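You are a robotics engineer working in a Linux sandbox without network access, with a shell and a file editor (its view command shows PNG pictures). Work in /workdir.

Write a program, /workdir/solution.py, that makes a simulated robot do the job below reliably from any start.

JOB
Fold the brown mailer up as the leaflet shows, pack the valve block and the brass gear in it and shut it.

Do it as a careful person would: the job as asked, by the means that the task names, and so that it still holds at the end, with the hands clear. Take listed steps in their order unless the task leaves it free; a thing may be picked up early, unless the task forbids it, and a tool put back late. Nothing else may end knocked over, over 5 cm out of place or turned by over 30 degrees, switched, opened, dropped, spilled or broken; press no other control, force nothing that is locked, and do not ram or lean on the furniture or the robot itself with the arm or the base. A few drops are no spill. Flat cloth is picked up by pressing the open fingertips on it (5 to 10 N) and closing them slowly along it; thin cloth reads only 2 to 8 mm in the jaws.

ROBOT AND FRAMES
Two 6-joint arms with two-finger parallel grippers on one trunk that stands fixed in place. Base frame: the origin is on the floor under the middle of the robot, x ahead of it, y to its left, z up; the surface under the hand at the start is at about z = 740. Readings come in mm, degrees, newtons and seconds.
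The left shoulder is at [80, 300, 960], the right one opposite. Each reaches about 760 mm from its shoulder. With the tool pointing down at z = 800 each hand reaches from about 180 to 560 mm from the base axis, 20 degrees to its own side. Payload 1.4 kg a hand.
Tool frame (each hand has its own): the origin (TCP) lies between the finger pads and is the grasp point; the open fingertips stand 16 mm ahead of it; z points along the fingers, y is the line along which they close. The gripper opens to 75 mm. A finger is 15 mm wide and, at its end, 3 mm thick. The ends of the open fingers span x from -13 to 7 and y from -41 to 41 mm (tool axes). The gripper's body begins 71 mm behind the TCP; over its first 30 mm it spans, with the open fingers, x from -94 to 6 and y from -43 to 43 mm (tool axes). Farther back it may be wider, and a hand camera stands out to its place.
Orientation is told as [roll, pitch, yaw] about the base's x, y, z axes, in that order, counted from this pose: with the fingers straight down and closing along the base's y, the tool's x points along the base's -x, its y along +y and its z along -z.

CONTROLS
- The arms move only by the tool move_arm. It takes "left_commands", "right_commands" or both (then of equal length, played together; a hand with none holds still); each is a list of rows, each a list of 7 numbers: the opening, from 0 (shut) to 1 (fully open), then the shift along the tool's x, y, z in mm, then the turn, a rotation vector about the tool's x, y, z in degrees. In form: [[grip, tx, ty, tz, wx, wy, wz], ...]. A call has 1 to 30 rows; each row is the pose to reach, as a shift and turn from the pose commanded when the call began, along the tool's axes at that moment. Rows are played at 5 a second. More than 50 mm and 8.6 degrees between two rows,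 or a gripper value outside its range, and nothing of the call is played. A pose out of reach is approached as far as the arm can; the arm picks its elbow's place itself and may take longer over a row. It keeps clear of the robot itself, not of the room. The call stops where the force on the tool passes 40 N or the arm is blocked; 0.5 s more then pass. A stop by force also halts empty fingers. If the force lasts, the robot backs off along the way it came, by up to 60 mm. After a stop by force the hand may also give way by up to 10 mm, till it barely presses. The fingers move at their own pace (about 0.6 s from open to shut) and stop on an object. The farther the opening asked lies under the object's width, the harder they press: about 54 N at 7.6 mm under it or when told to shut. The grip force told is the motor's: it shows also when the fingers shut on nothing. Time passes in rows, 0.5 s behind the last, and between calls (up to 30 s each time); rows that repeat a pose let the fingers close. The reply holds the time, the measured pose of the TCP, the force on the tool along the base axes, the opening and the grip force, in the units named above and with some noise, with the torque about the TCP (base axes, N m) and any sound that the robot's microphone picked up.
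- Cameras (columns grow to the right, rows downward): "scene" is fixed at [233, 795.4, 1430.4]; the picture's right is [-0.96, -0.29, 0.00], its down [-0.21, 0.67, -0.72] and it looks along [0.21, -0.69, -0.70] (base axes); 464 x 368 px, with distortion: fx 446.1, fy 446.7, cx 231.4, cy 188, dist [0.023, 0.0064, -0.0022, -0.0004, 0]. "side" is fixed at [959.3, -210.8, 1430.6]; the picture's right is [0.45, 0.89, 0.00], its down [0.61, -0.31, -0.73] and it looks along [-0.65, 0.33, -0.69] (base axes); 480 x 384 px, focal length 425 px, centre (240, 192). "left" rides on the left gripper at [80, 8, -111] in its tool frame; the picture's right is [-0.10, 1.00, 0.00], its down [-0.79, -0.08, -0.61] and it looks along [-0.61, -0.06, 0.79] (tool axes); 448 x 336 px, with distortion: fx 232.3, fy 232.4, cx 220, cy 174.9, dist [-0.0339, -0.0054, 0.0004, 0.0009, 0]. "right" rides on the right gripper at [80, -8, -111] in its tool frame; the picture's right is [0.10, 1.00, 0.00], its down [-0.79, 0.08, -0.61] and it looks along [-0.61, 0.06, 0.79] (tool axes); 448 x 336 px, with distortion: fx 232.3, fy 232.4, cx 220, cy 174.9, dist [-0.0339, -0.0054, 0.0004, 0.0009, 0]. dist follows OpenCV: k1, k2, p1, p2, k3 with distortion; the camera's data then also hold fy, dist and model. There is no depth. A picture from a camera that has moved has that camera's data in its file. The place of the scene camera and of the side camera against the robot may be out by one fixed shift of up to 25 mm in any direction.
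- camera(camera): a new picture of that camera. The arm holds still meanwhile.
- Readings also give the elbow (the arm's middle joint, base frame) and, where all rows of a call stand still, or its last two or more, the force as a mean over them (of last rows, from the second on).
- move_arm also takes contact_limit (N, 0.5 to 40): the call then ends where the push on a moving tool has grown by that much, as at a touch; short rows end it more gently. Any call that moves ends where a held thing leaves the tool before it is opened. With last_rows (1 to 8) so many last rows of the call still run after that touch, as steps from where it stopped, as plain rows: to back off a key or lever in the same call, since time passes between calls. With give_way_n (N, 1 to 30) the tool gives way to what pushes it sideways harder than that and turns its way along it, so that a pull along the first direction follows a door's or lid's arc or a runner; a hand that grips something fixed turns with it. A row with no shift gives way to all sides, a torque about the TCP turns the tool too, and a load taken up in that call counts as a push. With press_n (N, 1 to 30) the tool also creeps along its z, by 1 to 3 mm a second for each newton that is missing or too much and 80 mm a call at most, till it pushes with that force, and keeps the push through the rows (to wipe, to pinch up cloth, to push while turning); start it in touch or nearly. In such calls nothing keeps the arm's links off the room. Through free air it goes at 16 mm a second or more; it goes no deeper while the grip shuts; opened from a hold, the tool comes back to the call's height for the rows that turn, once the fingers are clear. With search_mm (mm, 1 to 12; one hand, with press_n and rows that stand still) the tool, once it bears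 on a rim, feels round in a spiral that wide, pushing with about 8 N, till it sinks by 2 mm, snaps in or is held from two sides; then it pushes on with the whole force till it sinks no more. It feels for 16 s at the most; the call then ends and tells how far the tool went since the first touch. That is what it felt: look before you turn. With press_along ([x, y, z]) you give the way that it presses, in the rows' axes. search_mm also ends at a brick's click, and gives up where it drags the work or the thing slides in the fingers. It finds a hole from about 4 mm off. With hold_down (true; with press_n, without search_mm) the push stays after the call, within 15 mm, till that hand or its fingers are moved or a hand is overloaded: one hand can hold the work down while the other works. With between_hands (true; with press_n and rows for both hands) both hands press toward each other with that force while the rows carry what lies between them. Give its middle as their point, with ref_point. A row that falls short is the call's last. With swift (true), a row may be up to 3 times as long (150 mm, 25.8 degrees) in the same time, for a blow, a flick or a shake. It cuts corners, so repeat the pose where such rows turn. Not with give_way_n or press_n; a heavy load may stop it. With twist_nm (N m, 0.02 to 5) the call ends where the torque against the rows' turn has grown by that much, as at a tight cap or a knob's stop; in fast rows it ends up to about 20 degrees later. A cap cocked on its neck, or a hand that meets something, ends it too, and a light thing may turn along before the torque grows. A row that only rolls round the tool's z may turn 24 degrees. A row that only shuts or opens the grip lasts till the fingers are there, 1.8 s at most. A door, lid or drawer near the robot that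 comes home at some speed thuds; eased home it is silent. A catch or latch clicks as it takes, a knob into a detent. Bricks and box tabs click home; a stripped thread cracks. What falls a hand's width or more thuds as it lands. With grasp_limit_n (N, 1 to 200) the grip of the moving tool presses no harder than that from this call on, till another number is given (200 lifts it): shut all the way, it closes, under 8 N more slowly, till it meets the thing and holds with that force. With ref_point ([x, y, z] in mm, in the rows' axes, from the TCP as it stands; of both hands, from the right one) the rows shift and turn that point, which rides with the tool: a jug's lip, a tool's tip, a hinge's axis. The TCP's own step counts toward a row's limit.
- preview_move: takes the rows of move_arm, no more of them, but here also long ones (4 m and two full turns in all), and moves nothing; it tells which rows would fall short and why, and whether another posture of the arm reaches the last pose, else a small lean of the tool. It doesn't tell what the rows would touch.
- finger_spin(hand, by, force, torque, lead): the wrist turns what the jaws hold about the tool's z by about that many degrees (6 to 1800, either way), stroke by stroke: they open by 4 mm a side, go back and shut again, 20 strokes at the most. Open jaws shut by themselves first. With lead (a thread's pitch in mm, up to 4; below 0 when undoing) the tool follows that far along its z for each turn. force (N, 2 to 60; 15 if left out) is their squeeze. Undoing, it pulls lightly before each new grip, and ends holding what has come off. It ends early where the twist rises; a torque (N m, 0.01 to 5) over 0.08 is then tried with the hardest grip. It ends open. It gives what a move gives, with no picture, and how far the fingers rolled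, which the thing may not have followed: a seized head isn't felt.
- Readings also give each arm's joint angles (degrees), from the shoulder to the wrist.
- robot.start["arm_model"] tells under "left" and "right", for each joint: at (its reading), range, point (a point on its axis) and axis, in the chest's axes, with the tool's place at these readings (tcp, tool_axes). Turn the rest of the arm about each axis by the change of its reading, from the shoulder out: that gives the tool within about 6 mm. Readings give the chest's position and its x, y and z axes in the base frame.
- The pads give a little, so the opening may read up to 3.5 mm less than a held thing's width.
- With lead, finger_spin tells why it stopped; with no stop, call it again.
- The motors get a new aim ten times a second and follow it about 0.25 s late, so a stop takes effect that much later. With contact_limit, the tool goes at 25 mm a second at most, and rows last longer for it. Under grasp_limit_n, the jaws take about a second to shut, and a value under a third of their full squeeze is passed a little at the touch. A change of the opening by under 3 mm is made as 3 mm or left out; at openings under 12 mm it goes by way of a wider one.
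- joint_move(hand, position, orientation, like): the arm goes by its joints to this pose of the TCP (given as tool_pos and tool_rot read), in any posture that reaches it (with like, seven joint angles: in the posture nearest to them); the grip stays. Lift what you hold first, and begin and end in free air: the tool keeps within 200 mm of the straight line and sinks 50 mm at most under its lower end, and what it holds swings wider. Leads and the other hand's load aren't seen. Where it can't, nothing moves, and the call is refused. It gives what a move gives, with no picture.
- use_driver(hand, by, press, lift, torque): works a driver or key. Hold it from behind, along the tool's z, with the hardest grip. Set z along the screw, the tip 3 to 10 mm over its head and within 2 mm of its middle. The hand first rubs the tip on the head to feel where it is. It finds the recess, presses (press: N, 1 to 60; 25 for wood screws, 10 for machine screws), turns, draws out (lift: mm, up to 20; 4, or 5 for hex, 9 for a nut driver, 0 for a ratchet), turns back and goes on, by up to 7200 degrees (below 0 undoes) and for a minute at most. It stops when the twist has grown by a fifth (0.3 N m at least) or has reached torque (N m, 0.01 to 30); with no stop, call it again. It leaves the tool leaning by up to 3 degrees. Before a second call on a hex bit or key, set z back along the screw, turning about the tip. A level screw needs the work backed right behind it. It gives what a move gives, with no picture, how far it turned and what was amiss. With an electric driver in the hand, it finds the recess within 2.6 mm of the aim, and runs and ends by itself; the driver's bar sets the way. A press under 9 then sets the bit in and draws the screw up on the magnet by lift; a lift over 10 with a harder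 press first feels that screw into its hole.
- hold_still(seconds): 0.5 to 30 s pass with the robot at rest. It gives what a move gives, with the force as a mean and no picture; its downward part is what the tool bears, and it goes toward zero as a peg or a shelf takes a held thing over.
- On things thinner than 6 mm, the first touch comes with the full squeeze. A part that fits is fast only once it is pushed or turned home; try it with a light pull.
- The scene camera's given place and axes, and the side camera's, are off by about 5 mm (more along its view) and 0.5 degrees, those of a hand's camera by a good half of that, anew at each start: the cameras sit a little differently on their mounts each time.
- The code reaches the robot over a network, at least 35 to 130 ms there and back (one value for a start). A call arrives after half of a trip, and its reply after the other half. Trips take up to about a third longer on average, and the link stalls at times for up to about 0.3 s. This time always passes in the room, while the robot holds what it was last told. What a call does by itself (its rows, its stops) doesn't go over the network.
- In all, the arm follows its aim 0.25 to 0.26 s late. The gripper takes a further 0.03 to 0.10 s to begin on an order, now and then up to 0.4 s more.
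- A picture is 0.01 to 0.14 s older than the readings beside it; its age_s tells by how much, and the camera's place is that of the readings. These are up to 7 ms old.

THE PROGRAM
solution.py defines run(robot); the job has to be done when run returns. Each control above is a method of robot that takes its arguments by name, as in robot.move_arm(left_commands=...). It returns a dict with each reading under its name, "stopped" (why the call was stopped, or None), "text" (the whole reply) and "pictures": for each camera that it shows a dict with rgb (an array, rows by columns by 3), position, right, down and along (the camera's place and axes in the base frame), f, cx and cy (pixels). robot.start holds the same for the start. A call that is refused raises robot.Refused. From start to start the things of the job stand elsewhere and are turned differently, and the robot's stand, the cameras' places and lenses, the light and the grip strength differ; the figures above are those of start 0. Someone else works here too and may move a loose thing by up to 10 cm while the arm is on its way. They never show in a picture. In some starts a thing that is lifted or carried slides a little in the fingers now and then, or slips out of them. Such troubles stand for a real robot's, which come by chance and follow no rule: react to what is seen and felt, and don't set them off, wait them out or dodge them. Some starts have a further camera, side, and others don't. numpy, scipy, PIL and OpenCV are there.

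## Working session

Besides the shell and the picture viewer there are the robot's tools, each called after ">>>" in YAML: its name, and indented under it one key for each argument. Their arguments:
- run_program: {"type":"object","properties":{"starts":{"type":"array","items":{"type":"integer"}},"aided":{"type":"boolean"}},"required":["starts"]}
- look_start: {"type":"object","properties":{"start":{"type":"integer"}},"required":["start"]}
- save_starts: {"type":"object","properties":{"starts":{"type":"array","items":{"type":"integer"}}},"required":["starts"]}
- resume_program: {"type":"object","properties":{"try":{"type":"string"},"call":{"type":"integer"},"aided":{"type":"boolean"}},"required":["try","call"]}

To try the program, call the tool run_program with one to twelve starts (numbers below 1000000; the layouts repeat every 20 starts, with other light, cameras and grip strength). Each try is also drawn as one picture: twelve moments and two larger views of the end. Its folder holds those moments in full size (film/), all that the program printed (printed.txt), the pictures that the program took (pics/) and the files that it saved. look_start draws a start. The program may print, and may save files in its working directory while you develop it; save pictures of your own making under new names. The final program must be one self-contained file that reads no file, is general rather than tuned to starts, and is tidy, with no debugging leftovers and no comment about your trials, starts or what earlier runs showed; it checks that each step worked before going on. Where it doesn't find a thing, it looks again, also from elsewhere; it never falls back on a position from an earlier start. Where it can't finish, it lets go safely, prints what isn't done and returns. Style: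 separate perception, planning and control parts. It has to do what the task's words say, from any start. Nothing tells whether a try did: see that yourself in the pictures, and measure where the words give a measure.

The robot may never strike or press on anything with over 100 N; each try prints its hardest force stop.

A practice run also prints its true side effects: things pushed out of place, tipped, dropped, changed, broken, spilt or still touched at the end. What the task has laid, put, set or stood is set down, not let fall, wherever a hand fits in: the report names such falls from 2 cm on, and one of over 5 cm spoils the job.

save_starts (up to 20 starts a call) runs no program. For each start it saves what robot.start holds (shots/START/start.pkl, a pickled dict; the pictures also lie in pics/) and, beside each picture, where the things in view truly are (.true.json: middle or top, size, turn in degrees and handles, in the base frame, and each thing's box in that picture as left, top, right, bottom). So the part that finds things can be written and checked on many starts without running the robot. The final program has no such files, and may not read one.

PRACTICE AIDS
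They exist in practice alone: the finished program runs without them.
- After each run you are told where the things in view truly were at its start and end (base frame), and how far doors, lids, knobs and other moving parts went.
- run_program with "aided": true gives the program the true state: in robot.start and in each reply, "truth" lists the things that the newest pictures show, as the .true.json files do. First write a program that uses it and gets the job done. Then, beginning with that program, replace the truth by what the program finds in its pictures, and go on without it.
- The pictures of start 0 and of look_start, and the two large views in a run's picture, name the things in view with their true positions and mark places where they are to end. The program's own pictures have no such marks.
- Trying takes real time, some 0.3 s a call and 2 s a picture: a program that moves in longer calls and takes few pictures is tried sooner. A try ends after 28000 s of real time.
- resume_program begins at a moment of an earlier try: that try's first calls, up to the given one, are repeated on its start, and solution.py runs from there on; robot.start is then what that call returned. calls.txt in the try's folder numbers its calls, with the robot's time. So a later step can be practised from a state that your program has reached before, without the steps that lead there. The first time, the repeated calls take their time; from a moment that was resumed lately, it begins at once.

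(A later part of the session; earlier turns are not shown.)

>>> run_program:
  starts: [141,146,147,149,151,152,156,159,143,140,148,153]
  aided: false

```text
start 141: the program ran to its end; ended at 1143 s after 513 calls; force stops 0; side effects: none; picture: runs/152_start141/film.png
truly, at the start (base frame, mm): brown mailer middle [341.0, -38.0, 741.0], turned -72.0 degrees; valve block middle [483.0, 294.0, 748.0], turned -80.0 degrees; brown mailer inside top [344.0, -37.0, 743.0], turned -72.0 degrees; brass gear middle [524.0, -240.0, 748.0], turned 171.0 degrees; brown mailer right inner wall middle [402.0, -227.0, 741.0], turned to 0.0 degrees (shut 90.0, open 0.0); brown mailer right front ear middle [295.0, -179.0, 741.0], turned to -0.0 degrees (shut 90.0, open 0.0); brown mailer right wall top middle [391.0, -195.0, 741.0], turned to 0.0 degrees (shut 90.0, open 0.0); brown mailer left inner wall middle [279.0, 151.0, 741.0], turned to 0.0 degrees (shut 90.0, open 0.0); brown mailer right outer wall middle [381.0, -162.0, 741.0], turned to -0.0 degrees (shut 90.0, open 0.0); brown mailer left wall top middle [290.0, 119.0, 741.0], turned to 0.0 degrees (shut 90.0, open 0.0); brown mailer left outer wall middle [301.0, 86.0, 741.0], turned to -0.0 degrees (shut 90.0, open 0.0); brown mailer left back ear middle [386.0, 103.0, 741.0], turned to 0.0 degrees (shut 90.0, open 0.0)
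truly, at the end (base frame, mm): brown mailer middle [370.0, 2.0, 741.0], turned -86.0 degrees; valve block middle [367.0, 37.0, 751.0], turned 4.0 degrees; brown mailer inside top [374.0, 2.0, 743.0], turned -86.0 degrees; brown mailer left wall top middle [363.0, 97.0, 805.0], turned to 90.2 degrees (shut 90.0, open 0.0); brown mailer right wall top middle [377.0, -93.0, 804.0], turned to 91.2 degrees (shut 90.0, open 0.0); brown mailer left outer wall middle [362.0, 100.0, 773.0], turned to 89.6 degrees (shut 90.0, open 0.0); brown mailer left front ear middle [331.0, 94.0, 772.0], turned to 89.5 degrees (shut 90.0, open 0.0); brown mailer left inner wall middle [363.0, 93.0, 774.0], turned to 89.2 degrees (shut 90.0, open 0.0); brown mailer left lid wing middle [364.0, 88.0, 779.0], turned to 91.4 degrees (shut 90.0, open 0.0); brown mailer right outer wall middle [378.0, -96.0, 773.0], turned to 89.6 degrees (shut 90.0, open 0.0); brown mailer left back ear middle [393.0, 99.0, 771.0], turned to 89.5 degrees (shut 90.0, open 0.0); brown mailer right lid wing middle [378.0, -85.0, 779.0], turned to 89.2 degrees (shut 90.0, open 0.0); brown mailer right inner wall middle [377.0, -89.0, 773.0], turned to 88.1 degrees (shut 90.0, open 0.0); brown mailer right back ear middle [408.0, -91.0, 771.0], turned to 89.5 degrees (shut 90.0, open 0.0); brown mailer lid middle [370.0, 2.0, 802.0], turned to 91.2 degrees (shut 90.0, open 0.0); brown mailer front wall middle [313.0, -3.0, 773.0], turned to 89.2 degrees (shut 90.0, open 0.0)
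truly, parts that move: brown mailer right inner wall turns from 90 (shut) to 0 (open) degrees: 0 at the start, 0 to 107.4 on the way, 88.1 at the end; brown mailer right front ear turns from 90 (shut) to 0 (open) degrees: -0 at the start, -70 to 172 on the way, 89.5 at the end; brown mailer right wall top turns from 90 (shut) to 0 (open) degrees: 0 at the start, 0 to 97.8 on the way, 91.2 at the end; brown mailer left inner wall turns from 90 (shut) to 0 (open) degrees: 0 at the start, 0 to 105.9 on the way, 89.2 at the end; brown mailer right outer wall turns from 90 (shut) to 0 (open) degrees: -0 at the start, -0 to 90.1 on the way, 89.6 at the end; brown mailer left wall top turns from 90 (shut) to 0 (open) degrees: 0 at the start, 0 to 91.6 on the way, 90.2 at the end; brown mailer left outer wall turns from 90 (shut) to 0 (open) degrees: -0 at the start, -0 to 90.4 on the way, 89.6 at the end; brown mailer left back ear turns from 90 (shut) to 0 (open) degrees: 0 at the start, 0 to 160 on the way, 89.5 at the end

start 146: the program ran to its end; ended at 1163 s after 547 calls; force stops 0; side effects: none; picture: runs/152_start146/film.png
truly, at the start (base frame, mm): brown mailer middle [320.0, -43.0, 741.0], turned -105.0 degrees; valve block middle [473.0, 177.0, 748.0], turned -116.0 degrees; brown mailer inside top [324.0, -44.0, 743.0], turned -105.0 degrees; brass gear middle [479.0, -339.0, 748.0], turned -164.0 degrees; brown mailer right back ear middle [372.0, -181.0, 741.0], turned to 0.0 degrees (shut 90.0, open 0.0); brown mailer right inner wall middle [267.0, -235.0, 741.0], turned to 0.0 degrees (shut 90.0, open 0.0); brown mailer right lid wing middle [459.0, -195.0, 741.0], turned to 0.0 degrees (shut 90.0, open 0.0); brown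 mailer right wall top middle [276.0, -202.0, 741.0], turned to 0.0 degrees (shut 90.0, open 0.0); brown mailer left front ear middle [268.0, 96.0, 741.0], turned to -0.0 degrees (shut 90.0, open 0.0); brown mailer right outer wall middle [286.0, -168.0, 741.0], turned to -0.0 degrees (shut 90.0, open 0.0); brown mailer front wall middle [236.0, -19.0, 741.0], turned to 0.0 degrees (shut 90.0, open 0.0); brown mailer left outer wall middle [355.0, 83.0, 741.0], turned to -0.0 degrees (shut 90.0, open 0.0); brown mailer left wall top middle [364.0, 116.0, 741.0], turned to 0.0 degrees (shut 90.0, open 0.0); brown mailer left inner wall middle [373.0, 149.0, 741.0], turned to 0.0 degrees (shut 90.0, open 0.0); brown mailer left back ear middle [435.0, 50.0, 741.0], turned to 0.0 degrees (shut 90.0, open 0.0); brown mailer back wall middle [405.0, -66.0, 741.0], turned to -0.0 degrees (shut 90.0, open 0.0)
truly, at the end (base frame, mm): brown mailer middle [364.0, -5.0, 741.0], turned -85.0 degrees; valve block middle [361.0, 30.0, 751.0], turned -176.0 degrees; brown mailer inside top [368.0, -5.0, 743.0], turned -85.0 degrees; brass gear middle [363.0, -37.0, 751.0], turned 171.0 degrees; brown mailer right wall top middle [372.0, -100.0, 804.0], turned to 91.3 degrees (shut 90.0, open 0.0); brown mailer left wall top middle [356.0, 90.0, 805.0], turned to 88.9 degrees (shut 90.0, open 0.0); brown mailer right front ear middle [341.0, -103.0, 772.0], turned to 89.5 degrees (shut 90.0, open 0.0); brown mailer right outer wall middle [373.0, -103.0, 773.0], turned to 89.6 degrees (shut 90.0, open 0.0); brown mailer left outer wall middle [355.0, 93.0, 773.0], turned to 89.6 degrees (shut 90.0, open 0.0); brown mailer left front ear middle [324.0, 87.0, 772.0], turned to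 89.5 degrees (shut 90.0, open 0.0); brown mailer right inner wall middle [372.0, -96.0, 773.0], turned to 88.1 degrees (shut 90.0, open 0.0); brown mailer right lid wing middle [372.0, -90.0, 779.0], turned to 93.4 degrees (shut 90.0, open 0.0); brown mailer left inner wall middle [356.0, 86.0, 774.0], turned to 90.4 degrees (shut 90.0, open 0.0); brown mailer left lid wing middle [357.0, 81.0, 779.0], turned to 91.9 degrees (shut 90.0, open 0.0); brown mailer left back ear middle [386.0, 92.0, 771.0], turned to 89.5 degrees (shut 90.0, open 0.0); brown mailer right back ear middle [403.0, -97.0, 771.0], turned to 89.5 degrees (shut 90.0, open 0.0)
truly, parts that move: brown mailer right back ear turns from 90 (shut) to 0 (open) degrees: 0 at the start, -1.2 to 169.5 on the way, 89.5 at the end; brown mailer right inner wall turns from 90 (shut) to 0 (open) degrees: 0 at the start, 0 to 107.8 on the way, 88.1 at the end; brown mailer right lid wing turns from 90 (shut) to 0 (open) degrees: 0 at the start, 0 to 171.3 on the way, 93.4 at the end; brown mailer right wall top turns from 90 (shut) to 0 (open) degrees: 0 at the start, 0 to 96.2 on the way, 91.3 at the end; brown mailer left front ear turns from 90 (shut) to 0 (open) degrees: -0 at the start, -69.9 to 172 on the way, 89.5 at the end; brown mailer right outer wall turns from 90 (shut) to 0 (open) degrees: -0 at the start, -0 to 90.4 on the way, 89.6 at the end; brown mailer front wall turns from 90 (shut) to 0 (open) degrees: 0 at the start, 0 to 158.8 on the way, 89.2 at the end; brown mailer left outer wall turns from 90 (shut) to 0 (open) degrees: -0 at the start, -0 to 90.4 on the way, 89.6 at the end

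start 147: the program ran to its end; ended at 1174 s after 534 calls; force stops 0; side effects: none; picture: runs/152_start147/film.png
truly, at the start (base frame, mm): brown mailer middle [358.0, -96.0, 741.0], turned -86.0 degrees; valve block middle [484.0, 236.0, 748.0], turned 70.0 degrees; brown mailer inside top [362.0, -96.0, 743.0], turned -86.0 degrees; brass gear middle [585.0, -321.0, 748.0], turned -124.0 degrees; brown mailer left inner wall middle [345.0, 103.0, 741.0], turned to 0.0 degrees (shut 90.0, open 0.0); brown mailer left wall top middle [347.0, 69.0, 741.0], turned to 0.0 degrees (shut 90.0, open 0.0); brown mailer left outer wall middle [349.0, 34.0, 741.0], turned to -0.0 degrees (shut 90.0, open 0.0); brown mailer left front ear middle [264.0, 18.0, 741.0], turned to -0.0 degrees (shut 90.0, open 0.0); brown mailer left back ear middle [437.0, 30.0, 741.0], turned to 0.0 degrees (shut 90.0, open 0.0); brown mailer front wall middle [271.0, -102.0, 741.0], turned to 0.0 degrees (shut 90.0, open 0.0); brown mailer left lid wing middle [525.0, 26.0, 741.0], turned to 0.0 degrees (shut 90.0, open 0.0); brown mailer back wall middle [446.0, -90.0, 741.0], turned to -0.0 degrees (shut 90.0, open 0.0); brown mailer lid middle [532.0, -84.0, 741.0], turned to -0.0 degrees (shut 90.0, open 0.0); brown mailer right inner wall middle [372.0, -294.0, 741.0], turned to 0.0 degrees (shut 90.0, open 0.0); brown mailer right front ear middle [280.0, -221.0, 741.0], turned to -0.0 degrees (shut 90.0, open 0.0); brown mailer right outer wall middle [367.0, -225.0, 741.0], turned to -0.0 degrees (shut 90.0, open 0.0)
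truly, at the end (base frame, mm): brown mailer middle [370.0, -4.0, 741.0], turned -89.0 degrees; valve block middle [369.0, 28.0, 751.0], turned 0.0 degrees; brown mailer inside top [374.0, -4.0, 743.0], turned -89.0 degrees; brass gear middle [366.0, -38.0, 751.0], turned -153.0 degrees; brown mailer right wall top middle [372.0, -99.0, 804.0], turned to 91.3 degrees (shut 90.0, open 0.0); brown mailer left wall top middle [369.0, 91.0, 805.0], turned to 89.6 degrees (shut 90.0, open 0.0); brown mailer right front ear middle [340.0, -99.0, 772.0], turned to 89.5 degrees (shut 90.0, open 0.0); brown mailer right outer wall middle [372.0, -103.0, 773.0], turned to 89.6 degrees (shut 90.0, open 0.0); brown mailer left front ear middle [337.0, 91.0, 772.0], turned to 89.5 degrees (shut 90.0, open 0.0); brown mailer left outer wall middle [369.0, 95.0, 773.0], turned to 89.6 degrees (shut 90.0, open 0.0); brown mailer right inner wall middle [371.0, -95.0, 773.0], turned to 88.1 degrees (shut 90.0, open 0.0); brown mailer right lid wing middle [372.0, -91.0, 779.0], turned to 89.8 degrees (shut 90.0, open 0.0); brown mailer left inner wall middle [369.0, 87.0, 774.0], turned to 89.7 degrees (shut 90.0, open 0.0); brown mailer left lid wing middle [370.0, 83.0, 779.0], turned to 89.1 degrees (shut 90.0, open 0.0); brown mailer right back ear middle [402.0, -99.0, 771.0], turned to 89.5 degrees (shut 90.0, open 0.0); brown mailer left back ear middle [400.0, 91.0, 771.0], turned to 89.5 degrees (shut 90.0, open 0.0)
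truly, parts that move: brown mailer left inner wall turns from 90 (shut) to 0 (open) degrees: 0 at the start, 0 to 107.9 on the way, 89.7 at the end; brown mailer left wall top turns from 90 (shut) to 0 (open) degrees: 0 at the start, 0 to 97.7 on the way, 89.6 at the end; brown mailer left outer wall turns from 90 (shut) to 0 (open) degrees: -0 at the start, -5.7 to 90.4 on the way, 89.6 at the end; brown mailer left front ear turns from 90 (shut) to 0 (open) degrees: -0 at the start, -70.8 to 172 on the way, 89.5 at the end; brown mailer left back ear turns from 90 (shut) to 0 (open) degrees: 0 at the start, 0 to 162.3 on the way, 89.5 at the end; brown mailer front wall turns from 90 (shut) to 0 (open) degrees: 0 at the start, 0 to 159.1 on the way, 89.2 at the end; brown mailer left lid wing turns from 90 (shut) to 0 (open) degrees: 0 at the start, -0.3 to 169.7 on the way, 89.1 at the end; brown mailer back wall turns from 90 (shut) to 0 (open) degrees: -0 at the start, -0 to 91.3 on the way, 91.2 at the end
packing the brass gear: the brass gear has been moved

start 149: the program ran to its end; ended at 1127 s after 533 calls; force stops 0; side effects: none; picture: runs/152_start149/film.png
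truly, at the start (base frame, mm): brown mailer middle [295.0, -116.0, 741.0], turned -63.0 degrees; valve block middle [427.0, 144.0, 748.0], turned 48.0 degrees; brown mailer inside top [298.0, -114.0, 743.0], turned -63.0 degrees; brass gear middle [444.0, -345.0, 748.0], turned 71.0 degrees; brown mailer left back ear middle [318.0, 30.0, 741.0], turned to 0.0 degrees (shut 90.0, open 0.0); brown mailer left outer wall middle [236.0, 1.0, 741.0], turned to -0.0 degrees (shut 90.0, open 0.0); brown mailer left wall top middle [221.0, 32.0, 741.0], turned to 0.0 degrees (shut 90.0, open 0.0); brown mailer left inner wall middle [205.0, 62.0, 741.0], turned to 0.0 degrees (shut 90.0, open 0.0); brown mailer left lid wing middle [401.0, 61.0, 741.0], turned to 0.0 degrees (shut 90.0, open 0.0); brown mailer left front ear middle [163.0, -47.0, 741.0], turned to -0.0 degrees (shut 90.0, open 0.0); brown mailer right wall top middle [369.0, -263.0, 741.0], turned to 0.0 degrees (shut 90.0, open 0.0); brown mailer right inner wall middle [384.0, -294.0, 741.0], turned to 0.0 degrees (shut 90.0, open 0.0); brown mailer back wall middle [373.0, -76.0, 741.0], turned to -0.0 degrees (shut 90.0, open 0.0); brown mailer right outer wall middle [353.0, -232.0, 741.0], turned to -0.0 degrees (shut 90.0, open 0.0); brown mailer right front ear middle [271.0, -262.0, 741.0], turned to -0.0 degrees (shut 90.0, open 0.0); brown mailer lid middle [451.0, -37.0, 741.0], turned to -0.0 degrees (shut 90.0, open 0.0)
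truly, at the end (base frame, mm): brown mailer middle [370.0, 0.0, 741.0], turned -87.0 degrees; valve block middle [366.0, 35.0, 751.0], turned 3.0 degrees; brown mailer inside top [374.0, 0.0, 743.0], turned -87.0 degrees; brown mailer left wall top middle [365.0, 95.0, 805.0], turned to 89.2 degrees (shut 90.0, open 0.0); brown mailer right wall top middle [375.0, -95.0, 804.0], turned to 91.2 degrees (shut 90.0, open 0.0); brown mailer right front ear middle [343.0, -97.0, 772.0], turned to 89.5 degrees (shut 90.0, open 0.0); brown mailer left front ear middle [333.0, 93.0, 772.0], turned to 89.5 degrees (shut 90.0, open 0.0); brown mailer left outer wall middle [365.0, 98.0, 773.0], turned to 89.6 degrees (shut 90.0, open 0.0); brown mailer right outer wall middle [375.0, -98.0, 773.0], turned to 89.6 degrees (shut 90.0, open 0.0); brown mailer left inner wall middle [365.0, 91.0, 774.0], turned to 90.2 degrees (shut 90.0, open 0.0); brown mailer left lid wing middle [366.0, 87.0, 779.0], turned to 89.1 degrees (shut 90.0, open 0.0); brown mailer right lid wing middle [375.0, -87.0, 779.0], turned to 89.0 degrees (shut 90.0, open 0.0); brown mailer right inner wall middle [374.0, -91.0, 773.0], turned to 88.2 degrees (shut 90.0, open 0.0); brown mailer left back ear middle [396.0, 97.0, 771.0], turned to 89.5 degrees (shut 90.0, open 0.0); brown mailer right back ear middle [405.0, -93.0, 771.0], turned to 89.5 degrees (shut 90.0, open 0.0); brown mailer lid middle [370.0, 0.0, 802.0], turned to 91.2 degrees (shut 90.0, open 0.0)
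truly, parts that move: brown mailer left back ear turns from 90 (shut) to 0 (open) degrees: 0 at the start, 0 to 158.7 on the way, 89.5 at the end; brown mailer left outer wall turns from 90 (shut) to 0 (open) degrees: -0 at the start, -5.4 to 90.4 on the way, 89.6 at the end; brown mailer left wall top turns from 90 (shut) to 0 (open) degrees: 0 at the start, 0 to 90.9 on the way, 89.2 at the end; brown mailer left inner wall turns from 90 (shut) to 0 (open) degrees: 0 at the start, 0 to 107.3 on the way, 90.2 at the end; brown mailer left lid wing turns from 90 (shut) to 0 (open) degrees: 0 at the start, 0 to 168.6 on the way, 89.1 at the end; brown mailer left front ear turns from 90 (shut) to 0 (open) degrees: -0 at the start, -69.5 to 172 on the way, 89.5 at the end; brown mailer right wall top turns from 90 (shut) to 0 (open) degrees: 0 at the start, 0 to 98 on the way, 91.2 at the end; brown mailer right inner wall turns from 90 (shut) to 0 (open) degrees: 0 at the start, 0 to 107 on the way, 88.2 at the end

start 151: the program ran to its end; ended at 1242 s after 590 calls; force stops 0; side effects: none; picture: runs/152_start151/film.png
truly, at the start (base frame, mm): brown mailer middle [317.0, 17.0, 741.0], turned -108.0 degrees; valve block middle [514.0, 364.0, 748.0], turned 73.0 degrees; brown mailer inside top [321.0, 16.0, 743.0], turned -108.0 degrees; brass gear middle [395.0, -353.0, 748.0], turned 103.0 degrees; brown mailer right wall top middle [267.0, -140.0, 741.0], turned to 0.0 degrees (shut 90.0, open 0.0); brown mailer right outer wall middle [278.0, -107.0, 741.0], turned to -0.0 degrees (shut 90.0, open 0.0); brown mailer right inner wall middle [257.0, -172.0, 741.0], turned to 0.0 degrees (shut 90.0, open 0.0); brown mailer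 right back ear middle [363.0, -123.0, 741.0], turned to 0.0 degrees (shut 90.0, open 0.0); brown mailer right front ear middle [198.0, -71.0, 741.0], turned to -0.0 degrees (shut 90.0, open 0.0); brown mailer right lid wing middle [450.0, -141.0, 741.0], turned to 0.0 degrees (shut 90.0, open 0.0); brown mailer back wall middle [401.0, -10.0, 741.0], turned to -0.0 degrees (shut 90.0, open 0.0); brown mailer front wall middle [234.0, 44.0, 741.0], turned to 0.0 degrees (shut 90.0, open 0.0); brown mailer lid middle [483.0, -36.0, 741.0], turned to -0.0 degrees (shut 90.0, open 0.0); brown mailer tuck flap middle [562.0, -61.0, 741.0], turned to -0.0 degrees (shut 90.0, open 0.0); brown mailer left back ear middle [436.0, 105.0, 741.0], turned to 0.0 degrees (shut 90.0, open 0.0); brown mailer left outer wall middle [357.0, 141.0, 741.0], turned to -0.0 degrees (shut 90.0, open 0.0)
truly, at the end (base frame, mm): brown mailer middle [366.0, -5.0, 741.0], turned -88.0 degrees; brown mailer inside top [370.0, -5.0, 743.0], turned -88.0 degrees; brass gear middle [366.0, -36.0, 751.0], turned 75.0 degrees; brown mailer right wall top middle [369.0, -100.0, 804.0], turned to 91.0 degrees (shut 90.0, open 0.0); brown mailer left wall top middle [363.0, 90.0, 805.0], turned to 89.4 degrees (shut 90.0, open 0.0); brown mailer right outer wall middle [369.0, -104.0, 773.0], turned to 89.6 degrees (shut 90.0, open 0.0); brown mailer right inner wall middle [369.0, -96.0, 773.0], turned to 88.4 degrees (shut 90.0, open 0.0); brown mailer left outer wall middle [363.0, 93.0, 773.0], turned to 89.6 degrees (shut 90.0, open 0.0); brown mailer right lid wing middle [370.0, -92.0, 779.0], turned to 90.8 degrees (shut 90.0, open 0.0); brown mailer left inner wall middle [363.0, 86.0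, 774.0], turned to 89.9 degrees (shut 90.0, open 0.0); brown mailer left lid wing middle [364.0, 81.0, 779.0], turned to 91.7 degrees (shut 90.0, open 0.0); brown mailer right back ear middle [400.0, -99.0, 771.0], turned to 89.5 degrees (shut 90.0, open 0.0); brown mailer left back ear middle [394.0, 91.0, 771.0], turned to 89.5 degrees (shut 90.0, open 0.0); brown mailer lid middle [366.0, -5.0, 802.0], turned to 91.1 degrees (shut 90.0, open 0.0); brown mailer front wall middle [309.0, -7.0, 773.0], turned to 89.2 degrees (shut 90.0, open 0.0); brown mailer tuck flap middle [312.0, -7.0, 772.0], turned to 88.5 degrees (shut 90.0, open 0.0)
truly, parts that move: brown mailer right wall top turns from 90 (shut) to 0 (open) degrees: 0 at the start, 0 to 97 on the way, 91 at the end; brown mailer right outer wall turns from 90 (shut) to 0 (open) degrees: -0 at the start, -0 to 90.4 on the way, 89.6 at the end; brown mailer right inner wall turns from 90 (shut) to 0 (open) degrees: 0 at the start, 0 to 106.7 on the way, 88.4 at the end; brown mailer right back ear turns from 90 (shut) to 0 (open) degrees: 0 at the start, -0.9 to 170.9 on the way, 89.5 at the end; brown mailer right front ear turns from 90 (shut) to 0 (open) degrees: -0 at the start, -65.5 to 172 on the way, 89.5 at the end; brown mailer right lid wing turns from 90 (shut) to 0 (open) degrees: 0 at the start, 0 to 172 on the way, 90.8 at the end; brown mailer back wall turns from 90 (shut) to 0 (open) degrees: -0 at the start, -0 to 91.2 on the way, 91.2 at the end; brown mailer front wall turns from 90 (shut) to 0 (open) degrees: 0 at the start, 0 to 157.4 on the way, 89.2 at the end
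packing the valve block: stopped in row 6 (left hand): the held thing left the tool; the commanded pose is now the measured one

start 152: the program ran to its end; ended at 1134 s after 535 calls; force stops 0; side effects: none; picture: runs/152_start152/film.png
truly, at the start (base frame, mm): brown mailer middle [424.0, 66.0, 741.0], turned -86.0 degrees; valve block middle [588.0, 263.0, 748.0], turned 150.0 degrees; brown mailer inside top [428.0, 67.0, 743.0], turned -86.0 degrees; brass gear middle [579.0, -185.0, 748.0], turned -55.0 degrees; brown mailer left inner wall middle [411.0, 265.0, 741.0], turned to 0.0 degrees (shut 90.0, open 0.0); brown mailer left wall top middle [414.0, 231.0, 741.0], turned to 0.0 degrees (shut 90.0, open 0.0); brown mailer right inner wall middle [438.0, -132.0, 741.0], turned to 0.0 degrees (shut 90.0, open 0.0); brown mailer left front ear middle [330.0, 180.0, 741.0], turned to -0.0 degrees (shut 90.0, open 0.0); brown mailer left outer wall middle [416.0, 196.0, 741.0], turned to -0.0 degrees (shut 90.0, open 0.0)
truly, at the end (base frame, mm): brown mailer middle [372.0, -2.0, 741.0], turned -86.0 degrees; valve block middle [370.0, 33.0, 751.0], turned -176.0 degrees; brown mailer inside top [376.0, -1.0, 743.0], turned -86.0 degrees; brass gear middle [370.0, -32.0, 751.0], turned -80.0 degrees; brown mailer left wall top middle [366.0, 93.0, 805.0], turned to 89.6 degrees (shut 90.0, open 0.0); brown mailer right wall top middle [379.0, -97.0, 804.0], turned to 90.5 degrees (shut 90.0, open 0.0); brown mailer right front ear middle [347.0, -99.0, 772.0], turned to 89.5 degrees (shut 90.0, open 0.0); brown mailer left outer wall middle [366.0, 97.0, 773.0], turned to 89.6 degrees (shut 90.0, open 0.0); brown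 mailer left front ear middle [334.0, 91.0, 772.0], turned to 89.5 degrees (shut 90.0, open 0.0); brown mailer right outer wall middle [379.0, -100.0, 773.0], turned to 89.6 degrees (shut 90.0, open 0.0); brown mailer left inner wall middle [366.0, 90.0, 774.0], turned to 89.8 degrees (shut 90.0, open 0.0); brown mailer left lid wing middle [368.0, 85.0, 779.0], turned to 90.0 degrees (shut 90.0, open 0.0); brown mailer right inner wall middle [378.0, -93.0, 773.0], turned to 88.8 degrees (shut 90.0, open 0.0); brown mailer right lid wing middle [379.0, -88.0, 779.0], turned to 89.8 degrees (shut 90.0, open 0.0); brown mailer left back ear middle [397.0, 95.0, 771.0], turned to 89.5 degrees (shut 90.0, open 0.0); brown mailer right back ear middle [409.0, -94.0, 771.0], turned to 89.5 degrees (shut 90.0, open 0.0)
truly, parts that move: brown mailer left inner wall turns from 90 (shut) to 0 (open) degrees: 0 at the start, 0 to 107.1 on the way, 89.8 at the end; brown mailer left wall top turns from 90 (shut) to 0 (open) degrees: 0 at the start, 0 to 93.2 on the way, 89.6 at the end; brown mailer right inner wall turns from 90 (shut) to 0 (open) degrees: 0 at the start, 0 to 107.2 on the way, 88.8 at the end; brown mailer left front ear turns from 90 (shut) to 0 (open) degrees: -0 at the start, -70 to 172 on the way, 89.5 at the end; brown mailer left outer wall turns from 90 (shut) to 0 (open) degrees: -0 at the start, -0 to 90.4 on the way, 89.6 at the end; brown mailer left back ear turns from 90 (shut) to 0 (open) degrees: 0 at the start, 0 to 157.6 on the way, 89.5 at the end; brown mailer right wall top turns from 90 (shut) to 0 (open) degrees: 0 at the start, 0 to 97.2 on the way, 90.5 at the end; brown mailer front wall turns from 90 (shut) to 0 (open) degrees: 0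 at the start, 0 to 158.8 on the way, 89.2 at the end

start 156: the program ran to its end; ended at 541 s after 296 calls; force stops 0; side effects: none; picture: runs/152_start156/film.png
truly, at the start (base frame, mm): brown mailer middle [248.0, -48.0, 741.0], turned -125.0 degrees; valve block middle [316.0, 233.0, 748.0], turned 52.0 degrees; brown mailer inside top [251.0, -50.0, 743.0], turned -125.0 degrees; brass gear middle [354.0, -356.0, 748.0], turned -133.0 degrees; brown mailer left outer wall middle [323.0, 58.0, 741.0], turned to -0.0 degrees (shut 90.0, open 0.0); brown mailer left front ear middle [247.0, 100.0, 741.0], turned to -0.0 degrees (shut 90.0, open 0.0); brown mailer left wall top middle [344.0, 86.0, 741.0], turned to 0.0 degrees (shut 90.0, open 0.0); brown mailer left inner wall middle [363.0, 114.0, 741.0], turned to 0.0 degrees (shut 90.0, open 0.0); brown mailer front wall middle [176.0, 3.0, 741.0], turned to 0.0 degrees (shut 90.0, open 0.0); brown mailer right lid wing middle [326.0, -239.0, 741.0], turned to 0.0 degrees (shut 90.0, open 0.0); brown mailer left back ear middle [388.0, -1.0, 741.0], turned to 0.0 degrees (shut 90.0, open 0.0); brown mailer right back ear middle [249.0, -196.0, 741.0], turned to 0.0 degrees (shut 90.0, open 0.0); brown mailer back wall middle [320.0, -99.0, 741.0], turned to -0.0 degrees (shut 90.0, open 0.0); brown mailer lid middle [390.0, -149.0, 741.0], turned to -0.0 degrees (shut 90.0, open 0.0); brown mailer tuck flap middle [457.0, -197.0, 741.0], turned to -0.0 degrees (shut 90.0, open 0.0); brown mailer right outer wall middle [172.0, -154.0, 741.0], turned to -0.0 degrees (shut 90.0, open 0.0)
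truly, at the end (base frame, mm): brown mailer middle [274.0, -3.0, 742.0], turned -80.0 degrees; valve block middle [432.0, 393.0, 748.0], turned 0.0 degrees; brown mailer inside top [278.0, -2.0, 743.0], turned -80.0 degrees; brass gear middle [425.0, -395.0, 748.0], turned -176.0 degrees; brown mailer right inner wall middle [309.0, -199.0, 742.0], turned to 0.3 degrees (shut 90.0, open 0.0); brown mailer left lid wing middle [409.0, 133.0, 805.0], turned to 0.0 degrees (shut 90.0, open 0.0); brown mailer left inner wall middle [240.0, 193.0, 742.0], turned to -0.0 degrees (shut 90.0, open 0.0); brown mailer right wall top middle [303.0, -165.0, 742.0], turned to 0.1 degrees (shut 90.0, open 0.0); brown mailer left back ear middle [328.0, 125.0, 768.0], turned to 28.7 degrees (shut 90.0, open 0.0); brown mailer left wall top middle [246.0, 160.0, 742.0], turned to 0.1 degrees (shut 90.0, open 0.0); brown mailer right front ear middle [220.0, -129.0, 769.0], turned to -35.4 degrees (shut 90.0, open 0.0); brown mailer right outer wall middle [297.0, -131.0, 741.0], turned to -0.0 degrees (shut 90.0, open 0.0); brown mailer left outer wall middle [252.0, 125.0, 742.0], turned to 0.0 degrees (shut 90.0, open 0.0); brown mailer right back ear middle [376.0, -107.0, 758.0], turned to 0.0 degrees (shut 90.0, open 0.0); brown mailer right lid wing middle [448.0, -84.0, 805.0], turned to 0.0 degrees (shut 90.0, open 0.0); brown mailer left front ear middle [180.0, 98.0, 769.0], turned to -35.4 degrees (shut 90.0, open 0.0)
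truly, parts that move: brown mailer left outer wall turns from 90 (shut) to 0 (open) degrees: -0 at the start, -0 to 0.8 on the way, 0 at the end; brown mailer left front ear turns from 90 (shut) to 0 (open) degrees: -0 at the start, -72.7 to -0 on the way, -35.4 at the end; brown mailer left wall top turns from 90 (shut) to 0 (open) degrees: 0 at the start, 0 to 0.1 on the way, 0.1 at the end; brown mailer left inner wall turns from 90 (shut) to 0 (open) degrees: 0 at the start, 0 to 0 on the way, -0 at the end; brown mailer front wall turns from 90 (shut) to 0 (open) degrees: 0 at the start, 0 to 159.6 on the way, 80.7 at the end; brown mailer right lid wing turns from 90 (shut) to 0 (open) degrees: 0 at the start, 0 to 0 on the way, 0 at the end; brown mailer left back ear turns from 90 (shut) to 0 (open) degrees: 0 at the start, 0 to 55.5 on the way, 28.7 at the end; brown mailer right back ear turns from 90 (shut) to 0 (open) degrees: 0 at the start, 0 to 0 on the way, 0 at the end
setting the brass gear aside: stopped in row 6 (right hand): the held thing left the tool; the commanded pose is now the measured one
sliding the mailer into reach: there is no room for the hand
sliding the mailer into reach: there is no room for the hand
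sliding the mailer into reach: there is no room for the hand
sliding the mailer into reach: there is no room for the hand
sliding the mailer into reach: there is no room for the hand
Stopped at: sliding the mailer into reach. Not done: back wall upright, left ears, right ears, front wall upright, left side, right side, gear, valve block, left wing, right wing, lid.

start 159: the program ran to its end; ended at 1108 s after 488 calls; force stops 0; side effects: none; picture: runs/152_start159/film.png
truly, at the start (base frame, mm): brown mailer middle [403.0, 180.0, 741.0], turned -122.0 degrees; valve block middle [593.0, 418.0, 748.0], turned -155.0 degrees; brown mailer inside top [407.0, 178.0, 743.0], turned -122.0 degrees; brass gear middle [548.0, -106.0, 748.0], turned -42.0 degrees; brown mailer left front ear middle [393.0, 328.0, 741.0], turned to -0.0 degrees (shut 90.0, open 0.0); brown mailer front wall middle [329.0, 227.0, 741.0], turned to 0.0 degrees (shut 90.0, open 0.0); brown mailer left wall top middle [490.0, 321.0, 741.0], turned to 0.0 degrees (shut 90.0, open 0.0); brown mailer left inner wall middle [508.0, 350.0, 741.0], turned to 0.0 degrees (shut 90.0, open 0.0); brown mailer left outer wall middle [472.0, 291.0, 741.0], turned to -0.0 degrees (shut 90.0, open 0.0); brown mailer right inner wall middle [298.0, 11.0, 741.0], turned to 0.0 degrees (shut 90.0, open 0.0)
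truly, at the end (base frame, mm): brown mailer middle [375.0, 0.0, 741.0], turned -87.0 degrees; valve block middle [371.0, 38.0, 751.0], turned -178.0 degrees; brown mailer inside top [379.0, 0.0, 743.0], turned -87.0 degrees; brass gear middle [371.0, -34.0, 751.0], turned -69.0 degrees; brown mailer right wall top middle [379.0, -95.0, 804.0], turned to 90.9 degrees (shut 90.0, open 0.0); brown mailer left wall top middle [370.0, 95.0, 805.0], turned to 90.2 degrees (shut 90.0, open 0.0); brown mailer right front ear middle [347.0, -97.0, 772.0], turned to 89.5 degrees (shut 90.0, open 0.0); brown mailer right outer wall middle [379.0, -99.0, 773.0], turned to 89.6 degrees (shut 90.0, open 0.0); brown mailer left front ear middle [338.0, 93.0, 772.0], turned to 89.5 degrees (shut 90.0, open 0.0); brown mailer left outer wall middle [370.0, 98.0, 773.0], turned to 89.6 degrees (shut 90.0, open 0.0); brown mailer right inner wall middle [379.0, -92.0, 773.0], turned to 88.4 degrees (shut 90.0, open 0.0); brown mailer right lid wing middle [379.0, -87.0, 779.0], turned to 89.5 degrees (shut 90.0, open 0.0); brown mailer left lid wing middle [371.0, 87.0, 779.0], turned to 89.0 degrees (shut 90.0, open 0.0); brown mailer left inner wall middle [370.0, 91.0, 774.0], turned to 89.1 degrees (shut 90.0, open 0.0); brown mailer left back ear middle [401.0, 96.0, 771.0], turned to 89.5 degrees (shut 90.0, open 0.0); brown mailer right back ear middle [410.0, -94.0, 771.0], turned to 89.5 degrees (shut 90.0, open 0.0)
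truly, parts that move: brown mailer left front ear turns from 90 (shut) to 0 (open) degrees: -0 at the start, -65.5 to 172 on the way, 89.5 at the end; brown mailer front wall turns from 90 (shut) to 0 (open) degrees: 0 at the start, 0 to 157.6 on the way, 89.2 at the end; brown mailer left wall top turns from 90 (shut) to 0 (open) degrees: 0 at the start, 0 to 95.3 on the way, 90.2 at the end; brown mailer left inner wall turns from 90 (shut) to 0 (open) degrees: 0 at the start, 0 to 107.5 on the way, 89.1 at the end; brown mailer left outer wall turns from 90 (shut) to 0 (open) degrees: -0 at the start, -0 to 90.4 on the way, 89.6 at the end; brown mailer right inner wall turns from 90 (shut) to 0 (open) degrees: 0 at the start, 0 to 107.5 on the way, 88.4 at the end; brown mailer right front ear turns from 90 (shut) to 0 (open) degrees: -0 at the start, -65.5 to 172 on the way, 89.5 at the end; brown mailer right outer wall turns from 90 (shut) to 0 (open) degrees: -0 at the start, -0 to 90.4 on the way, 89.6 at the end

start 143: the program ran to its end; ended at 1126 s after 529 calls; force stops 0; side effects: none; picture: runs/152_start143/film.png
truly, at the start (base frame, mm): brown mailer middle [256.0, 134.0, 741.0], turned -90.0 degrees; valve block middle [368.0, 377.0, 748.0], turned -47.0 degrees; brown mailer inside top [260.0, 134.0, 743.0], turned -90.0 degrees; brass gear middle [369.0, -213.0, 748.0], turned -121.0 degrees; brown mailer right outer wall middle [257.0, 4.0, 741.0], turned to -0.0 degrees (shut 90.0, open 0.0); brown mailer right wall top middle [257.0, -30.0, 741.0], turned to 0.0 degrees (shut 90.0, open 0.0); brown mailer right back ear middle [344.0, 15.0, 741.0], turned to 0.0 degrees (shut 90.0, open 0.0); brown mailer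 right inner wall middle [257.0, -65.0, 741.0], turned to 0.0 degrees (shut 90.0, open 0.0); brown mailer right front ear middle [170.0, 14.0, 741.0], turned to -0.0 degrees (shut 90.0, open 0.0); brown mailer back wall middle [345.0, 135.0, 741.0], turned to -0.0 degrees (shut 90.0, open 0.0); brown mailer front wall middle [169.0, 134.0, 741.0], turned to 0.0 degrees (shut 90.0, open 0.0); brown mailer right lid wing middle [432.0, 25.0, 741.0], turned to 0.0 degrees (shut 90.0, open 0.0); brown mailer left outer wall middle [256.0, 264.0, 741.0], turned to -0.0 degrees (shut 90.0, open 0.0); brown mailer left wall top middle [256.0, 299.0, 741.0], turned to 0.0 degrees (shut 90.0, open 0.0); brown mailer left back ear middle [343.0, 255.0, 741.0], turned to 0.0 degrees (shut 90.0, open 0.0); brown mailer left inner wall middle [256.0, 334.0, 741.0], turned to 0.0 degrees (shut 90.0, open 0.0)
truly, at the end (base frame, mm): brown mailer middle [374.0, 1.0, 741.0], turned -91.0 degrees; brown mailer inside top [378.0, 0.0, 743.0], turned -91.0 degrees; brass gear middle [372.0, -31.0, 751.0], turned 179.0 degrees; brown mailer right wall top middle [372.0, -95.0, 804.0], turned to 91.1 degrees (shut 90.0, open 0.0); brown mailer left wall top middle [375.0, 96.0, 805.0], turned to 90.0 degrees (shut 90.0, open 0.0); brown mailer left front ear middle [343.0, 96.0, 772.0], turned to 89.5 degrees (shut 90.0, open 0.0); brown mailer right front ear middle [340.0, -94.0, 772.0], turned to 89.5 degrees (shut 90.0, open 0.0); brown mailer right outer wall middle [372.0, -98.0, 773.0], turned to 89.6 degrees (shut 90.0, open 0.0); brown mailer left outer wall middle [375.0, 99.0, 773.0], turned to 89.6 degrees (shut 90.0, open 0.0); brown mailer right inner wall middle [372.0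, -91.0, 773.0], turned to 88.2 degrees (shut 90.0, open 0.0); brown mailer right lid wing middle [373.0, -87.0, 779.0], turned to 89.5 degrees (shut 90.0, open 0.0); brown mailer left inner wall middle [375.0, 92.0, 774.0], turned to 89.4 degrees (shut 90.0, open 0.0); brown mailer left lid wing middle [376.0, 88.0, 779.0], turned to 89.3 degrees (shut 90.0, open 0.0); brown mailer right back ear middle [403.0, -95.0, 771.0], turned to 89.5 degrees (shut 90.0, open 0.0); brown mailer left back ear middle [406.0, 95.0, 771.0], turned to 89.5 degrees (shut 90.0, open 0.0); brown mailer lid middle [374.0, 1.0, 802.0], turned to 91.1 degrees (shut 90.0, open 0.0)
truly, parts that move: brown mailer right outer wall turns from 90 (shut) to 0 (open) degrees: -0 at the start, -0 to 90.4 on the way, 89.6 at the end; brown mailer right wall top turns from 90 (shut) to 0 (open) degrees: 0 at the start, 0 to 97.1 on the way, 91.1 at the end; brown mailer right back ear turns from 90 (shut) to 0 (open) degrees: 0 at the start, -0.9 to 168.8 on the way, 89.5 at the end; brown mailer right inner wall turns from 90 (shut) to 0 (open) degrees: 0 at the start, 0 to 102.9 on the way, 88.2 at the end; brown mailer right front ear turns from 90 (shut) to 0 (open) degrees: -0 at the start, -69.1 to 172 on the way, 89.5 at the end; brown mailer back wall turns from 90 (shut) to 0 (open) degrees: -0 at the start, -0 to 91.3 on the way, 91.2 at the end; brown mailer front wall turns from 90 (shut) to 0 (open) degrees: 0 at the start, 0 to 158.6 on the way, 89.2 at the end; brown mailer right lid wing turns from 90 (shut) to 0 (open) degrees: 0 at the start, 0 to 172 on the way, 89.5 at the end
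setting the valve block aside: the valve block has been moved

start 140: the program ran to its end; ended at 1107 s after 507 calls; force stops 0; side effects: none; picture: runs/152_start140/film.png
truly, at the start (base frame, mm): brown mailer middle [344.0, 93.0, 741.0], turned -69.0 degrees; valve block middle [412.0, 461.0, 748.0], turned -143.0 degrees; brown mailer inside top [348.0, 95.0, 743.0], turned -69.0 degrees; brass gear middle [374.0, -187.0, 748.0], turned -106.0 degrees; brown mailer right front ear middle [306.0, -50.0, 741.0], turned to -0.0 degrees (shut 90.0, open 0.0); brown mailer front wall middle [262.0, 62.0, 741.0], turned to 0.0 degrees (shut 90.0, open 0.0); brown mailer right outer wall middle [391.0, -28.0, 741.0], turned to -0.0 degrees (shut 90.0, open 0.0); brown mailer right wall top middle [403.0, -61.0, 741.0], turned to 0.0 degrees (shut 90.0, open 0.0); brown mailer right inner wall middle [416.0, -93.0, 741.0], turned to 0.0 degrees (shut 90.0, open 0.0); brown mailer right back ear middle [468.0, 13.0, 741.0], turned to 0.0 degrees (shut 90.0, open 0.0); brown mailer left front ear middle [220.0, 174.0, 741.0], turned to -0.0 degrees (shut 90.0, open 0.0); brown mailer back wall middle [426.0, 125.0, 741.0], turned to -0.0 degrees (shut 90.0, open 0.0); brown mailer left inner wall middle [273.0, 279.0, 741.0], turned to 0.0 degrees (shut 90.0, open 0.0); brown mailer left outer wall middle [297.0, 215.0, 741.0], turned to -0.0 degrees (shut 90.0, open 0.0); brown mailer left wall top middle [285.0, 247.0, 741.0], turned to 0.0 degrees (shut 90.0, open 0.0); brown mailer right lid wing middle [547.0, 53.0, 741.0], turned to 0.0 degrees (shut 90.0, open 0.0)
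truly, at the end (base frame, mm): brown mailer middle [362.0, -1.0, 741.0], turned -91.0 degrees; valve block middle [364.0, 35.0, 751.0], turned 180.0 degrees; brown mailer inside top [366.0, -1.0, 743.0], turned -91.0 degrees; brown mailer right wall top middle [360.0, -96.0, 804.0], turned to 90.8 degrees (shut 90.0, open 0.0); brown mailer left wall top middle [363.0, 94.0, 805.0], turned to 90.0 degrees (shut 90.0, open 0.0); brown mailer right outer wall middle [360.0, -100.0, 773.0], turned to 89.6 degrees (shut 90.0, open 0.0); brown mailer left front ear middle [331.0, 94.0, 772.0], turned to 89.5 degrees (shut 90.0, open 0.0); brown mailer left outer wall middle [363.0, 97.0, 773.0], turned to 89.6 degrees (shut 90.0, open 0.0); brown mailer right inner wall middle [360.0, -93.0, 773.0], turned to 88.5 degrees (shut 90.0, open 0.0); brown mailer right lid wing middle [361.0, -88.0, 779.0], turned to 89.5 degrees (shut 90.0, open 0.0); brown mailer left inner wall middle [363.0, 90.0, 774.0], turned to 89.4 degrees (shut 90.0, open 0.0); brown mailer left lid wing middle [364.0, 86.0, 779.0], turned to 89.1 degrees (shut 90.0, open 0.0); brown mailer right back ear middle [391.0, -97.0, 771.0], turned to 89.5 degrees (shut 90.0, open 0.0); brown mailer left back ear middle [394.0, 93.0, 771.0], turned to 89.5 degrees (shut 90.0, open 0.0); brown mailer lid middle [362.0, -1.0, 802.0], turned to 91.2 degrees (shut 90.0, open 0.0); brown mailer front wall middle [305.0, 0.0, 773.0], turned to 89.2 degrees (shut 90.0, open 0.0)
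truly, parts that move: brown mailer right front ear turns from 90 (shut) to 0 (open) degrees: -0 at the start, -68.3 to 172 on the way, 89.5 at the end; brown mailer front wall turns from 90 (shut) to 0 (open) degrees: 0 at the start, 0 to 158.4 on the way, 89.2 at the end; brown mailer right outer wall turns from 90 (shut) to 0 (open) degrees: -0 at the start, -0 to 90.4 on the way, 89.6 at the end; brown mailer right wall top turns from 90 (shut) to 0 (open) degrees: 0 at the start, 0 to 97 on the way, 90.8 at the end; brown mailer right inner wall turns from 90 (shut) to 0 (open) degrees: 0 at the start, 0 to 107.9 on the way, 88.5 at the end; brown mailer right back ear turns from 90 (shut) to 0 (open) degrees: 0 at the start, -1 to 170.2 on the way, 89.5 at the end; brown mailer left front ear turns from 90 (shut) to 0 (open) degrees: -0 at the start, -68.3 to 172 on the way, 89.5 at the end; brown mailer back wall turns from 90 (shut) to 0 (open) degrees: -0 at the start, -0 to 91.3 on the way, 91.2 at the end
packing the brass gear: the brass gear has been moved

start 148: the program ran to its end; ended at 1248 s after 575 calls; force stops 0; side effects: none; picture: runs/152_start148/film.png
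truly, at the start (base frame, mm): brown mailer middle [285.0, 58.0, 741.0], turned -87.0 degrees; valve block middle [407.0, 328.0, 748.0], turned -51.0 degrees; brown mailer inside top [289.0, 58.0, 743.0], turned -87.0 degrees; brass gear middle [493.0, -237.0, 748.0], turned -172.0 degrees; brown mailer right outer wall middle [293.0, -72.0, 741.0], turned to -0.0 degrees (shut 90.0, open 0.0); brown mailer right wall top middle [295.0, -107.0, 741.0], turned to 0.0 degrees (shut 90.0, open 0.0); brown mailer right front ear middle [206.0, -67.0, 741.0], turned to -0.0 degrees (shut 90.0, open 0.0); brown mailer right inner wall middle [297.0, -141.0, 741.0], turned to 0.0 degrees (shut 90.0, open 0.0); brown mailer left outer wall middle [278.0, 188.0, 741.0], turned to -0.0 degrees (shut 90.0, open 0.0); brown mailer right back ear middle [379.0, -57.0, 741.0], turned to 0.0 degrees (shut 90.0, open 0.0); brown mailer left back ear middle [365.0, 183.0, 741.0], turned to 0.0 degrees (shut 90.0, open 0.0); brown mailer left wall top middle [276.0, 222.0, 741.0], turned to 0.0 degrees (shut 90.0, open 0.0); brown mailer back wall middle [373.0, 63.0, 741.0], turned to -0.0 degrees (shut 90.0, open 0.0); brown mailer left front ear middle [192.0, 173.0, 741.0], turned to -0.0 degrees (shut 90.0, open 0.0); brown mailer left inner wall middle [274.0, 257.0, 741.0], turned to 0.0 degrees (shut 90.0, open 0.0); brown mailer front wall middle [198.0, 53.0, 741.0], turned to 0.0 degrees (shut 90.0, open 0.0)
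truly, at the end (base frame, mm): brown mailer middle [360.0, -3.0, 741.0], turned -85.0 degrees; brown mailer inside top [364.0, -2.0, 743.0], turned -85.0 degrees; brass gear middle [362.0, -37.0, 751.0], turned 165.0 degrees; brown mailer left wall top middle [352.0, 92.0, 805.0], turned to 90.1 degrees (shut 90.0, open 0.0); brown mailer right wall top middle [368.0, -97.0, 804.0], turned to 90.4 degrees (shut 90.0, open 0.0); brown mailer right front ear middle [336.0, -100.0, 772.0], turned to 89.5 degrees (shut 90.0, open 0.0); brown mailer left outer wall middle [352.0, 96.0, 773.0], turned to 89.6 degrees (shut 90.0, open 0.0); brown mailer right outer wall middle [368.0, -101.0, 773.0], turned to 89.6 degrees (shut 90.0, open 0.0); brown mailer left front ear middle [320.0, 90.0, 772.0], turned to 89.5 degrees (shut 90.0, open 0.0); brown mailer left inner wall middle [352.0, 89.0, 774.0], turned to 89.2 degrees (shut 90.0, open 0.0); brown mailer right lid wing middle [368.0, -90.0, 779.0], turned to 89.1 degrees (shut 90.0, open 0.0); brown mailer right inner wall middle [367.0, -94.0, 773.0], turned to 88.9 degrees (shut 90.0, open 0.0); brown mailer left lid wing middle [354.0, 84.0, 779.0], turned to 91.3 degrees (shut 90.0, open 0.0); brown mailer left back ear middle [383.0, 95.0, 771.0], turned to 89.5 degrees (shut 90.0, open 0.0); brown mailer right back ear middle [399.0, -95.0, 771.0], turned to 89.5 degrees (shut 90.0, open 0.0); brown mailer lid middle [360.0, -3.0, 802.0], turned to 91.2 degrees (shut 90.0, open 0.0)
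truly, parts that move: brown mailer right outer wall turns from 90 (shut) to 0 (open) degrees: -0 at the start, -0 to 90.4 on the way, 89.6 at the end; brown mailer right wall top turns from 90 (shut) to 0 (open) degrees: 0 at the start, 0 to 97.8 on the way, 90.4 at the end; brown mailer right front ear turns from 90 (shut) to 0 (open) degrees: -0 at the start, -69.8 to 172 on the way, 89.5 at the end; brown mailer right inner wall turns from 90 (shut) to 0 (open) degrees: 0 at the start, -1.6 to 107.8 on the way, 88.9 at the end; brown mailer left outer wall turns from 90 (shut) to 0 (open) degrees: -0 at the start, -0 to 90.4 on the way, 89.6 at the end; brown mailer right back ear turns from 90 (shut) to 0 (open) degrees: 0 at the start, -0.9 to 168.4 on the way, 89.5 at the end; brown mailer left back ear turns from 90 (shut) to 0 (open) degrees: 0 at the start, 0 to 158 on the way, 89.5 at the end; brown mailer left wall top turns from 90 (shut) to 0 (open) degrees: 0 at the start, 0 to 97.6 on the way, 90.1 at the end

start 153: the program ran to its end; ended at 1188 s after 541 calls; force stops 0; side effects: none; picture: runs/152_start153/film.png
truly, at the start (base frame, mm): brown mailer middle [271.0, 70.0, 741.0], turned -63.0 degrees; valve block middle [439.0, 318.0, 748.0], turned 10.0 degrees; brown mailer inside top [274.0, 72.0, 743.0], turned -63.0 degrees; brass gear middle [524.0, -304.0, 748.0], turned -5.0 degrees; brown mailer right wall top middle [345.0, -77.0, 741.0], turned to 0.0 degrees (shut 90.0, open 0.0); brown mailer right inner wall middle [360.0, -108.0, 741.0], turned to 0.0 degrees (shut 90.0, open 0.0); brown mailer right outer wall middle [329.0, -46.0, 741.0], turned to -0.0 degrees (shut 90.0, open 0.0); brown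 mailer back wall middle [349.0, 110.0, 741.0], turned to -0.0 degrees (shut 90.0, open 0.0); brown mailer right front ear middle [247.0, -76.0, 741.0], turned to -0.0 degrees (shut 90.0, open 0.0); brown mailer lid middle [426.0, 148.0, 741.0], turned to -0.0 degrees (shut 90.0, open 0.0); brown mailer left back ear middle [294.0, 216.0, 741.0], turned to 0.0 degrees (shut 90.0, open 0.0); brown mailer left lid wing middle [377.0, 247.0, 741.0], turned to 0.0 degrees (shut 90.0, open 0.0); brown mailer right back ear middle [402.0, 2.0, 741.0], turned to 0.0 degrees (shut 90.0, open 0.0); brown mailer left outer wall middle [212.0, 186.0, 741.0], turned to -0.0 degrees (shut 90.0, open 0.0); brown mailer tuck flap middle [500.0, 186.0, 741.0], turned to -0.0 degrees (shut 90.0, open 0.0); brown mailer left wall top middle [197.0, 217.0, 741.0], turned to 0.0 degrees (shut 90.0, open 0.0)
truly, at the end (base frame, mm): brown mailer middle [369.0, -4.0, 741.0], turned -85.0 degrees; valve block middle [369.0, 31.0, 751.0], turned 5.0 degrees; brown mailer inside top [373.0, -3.0, 743.0], turned -85.0 degrees; brown mailer right wall top middle [377.0, -98.0, 804.0], turned to 91.1 degrees (shut 90.0, open 0.0); brown mailer left wall top middle [362.0, 91.0, 805.0], turned to 89.8 degrees (shut 90.0, open 0.0); brown mailer right front ear middle [345.0, -101.0, 772.0], turned to 89.5 degrees (shut 90.0, open 0.0); brown mailer right outer wall middle [377.0, -102.0, 773.0], turned to 89.6 degrees (shut 90.0, open 0.0); brown mailer left outer wall middle [361.0, 95.0, 773.0], turned to 89.6 degrees (shut 90.0, open 0.0); brown mailer right lid wing middle [377.0, -91.0, 779.0], turned to 89.1 degrees (shut 90.0, open 0.0); brown mailer right inner wall middle [377.0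, -95.0, 773.0], turned to 88.2 degrees (shut 90.0, open 0.0); brown mailer left inner wall middle [362.0, 88.0, 774.0], turned to 89.5 degrees (shut 90.0, open 0.0); brown mailer left lid wing middle [363.0, 84.0, 779.0], turned to 89.2 degrees (shut 90.0, open 0.0); brown mailer left back ear middle [392.0, 94.0, 771.0], turned to 89.5 degrees (shut 90.0, open 0.0); brown mailer right back ear middle [408.0, -96.0, 771.0], turned to 89.5 degrees (shut 90.0, open 0.0); brown mailer lid middle [370.0, -3.0, 802.0], turned to 91.1 degrees (shut 90.0, open 0.0); brown mailer front wall middle [313.0, -8.0, 773.0], turned to 89.2 degrees (shut 90.0, open 0.0)
truly, parts that move: brown mailer right wall top turns from 90 (shut) to 0 (open) degrees: 0 at the start, -0.1 to 96.4 on the way, 91.1 at the end; brown mailer right inner wall turns from 90 (shut) to 0 (open) degrees: 0 at the start, 0 to 107.6 on the way, 88.2 at the end; brown mailer right outer wall turns from 90 (shut) to 0 (open) degrees: -0 at the start, -0 to 90.4 on the way, 89.6 at the end; brown mailer back wall turns from 90 (shut) to 0 (open) degrees: -0 at the start, -0 to 122 on the way, 91.2 at the end; brown mailer right front ear turns from 90 (shut) to 0 (open) degrees: -0 at the start, -69.3 to 172 on the way, 89.5 at the end; brown mailer lid turns from 90 (shut) to 0 (open) degrees: -0 at the start, -1.5 to 91.2 on the way, 91.1 at the end; brown mailer left back ear turns from 90 (shut) to 0 (open) degrees: 0 at the start, 0 to 159 on the way, 89.5 at the end; brown mailer left lid wing turns from 90 (shut) to 0 (open) degrees: 0 at the start, -0.6 to 172 on the way, 89.2 at the end
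```

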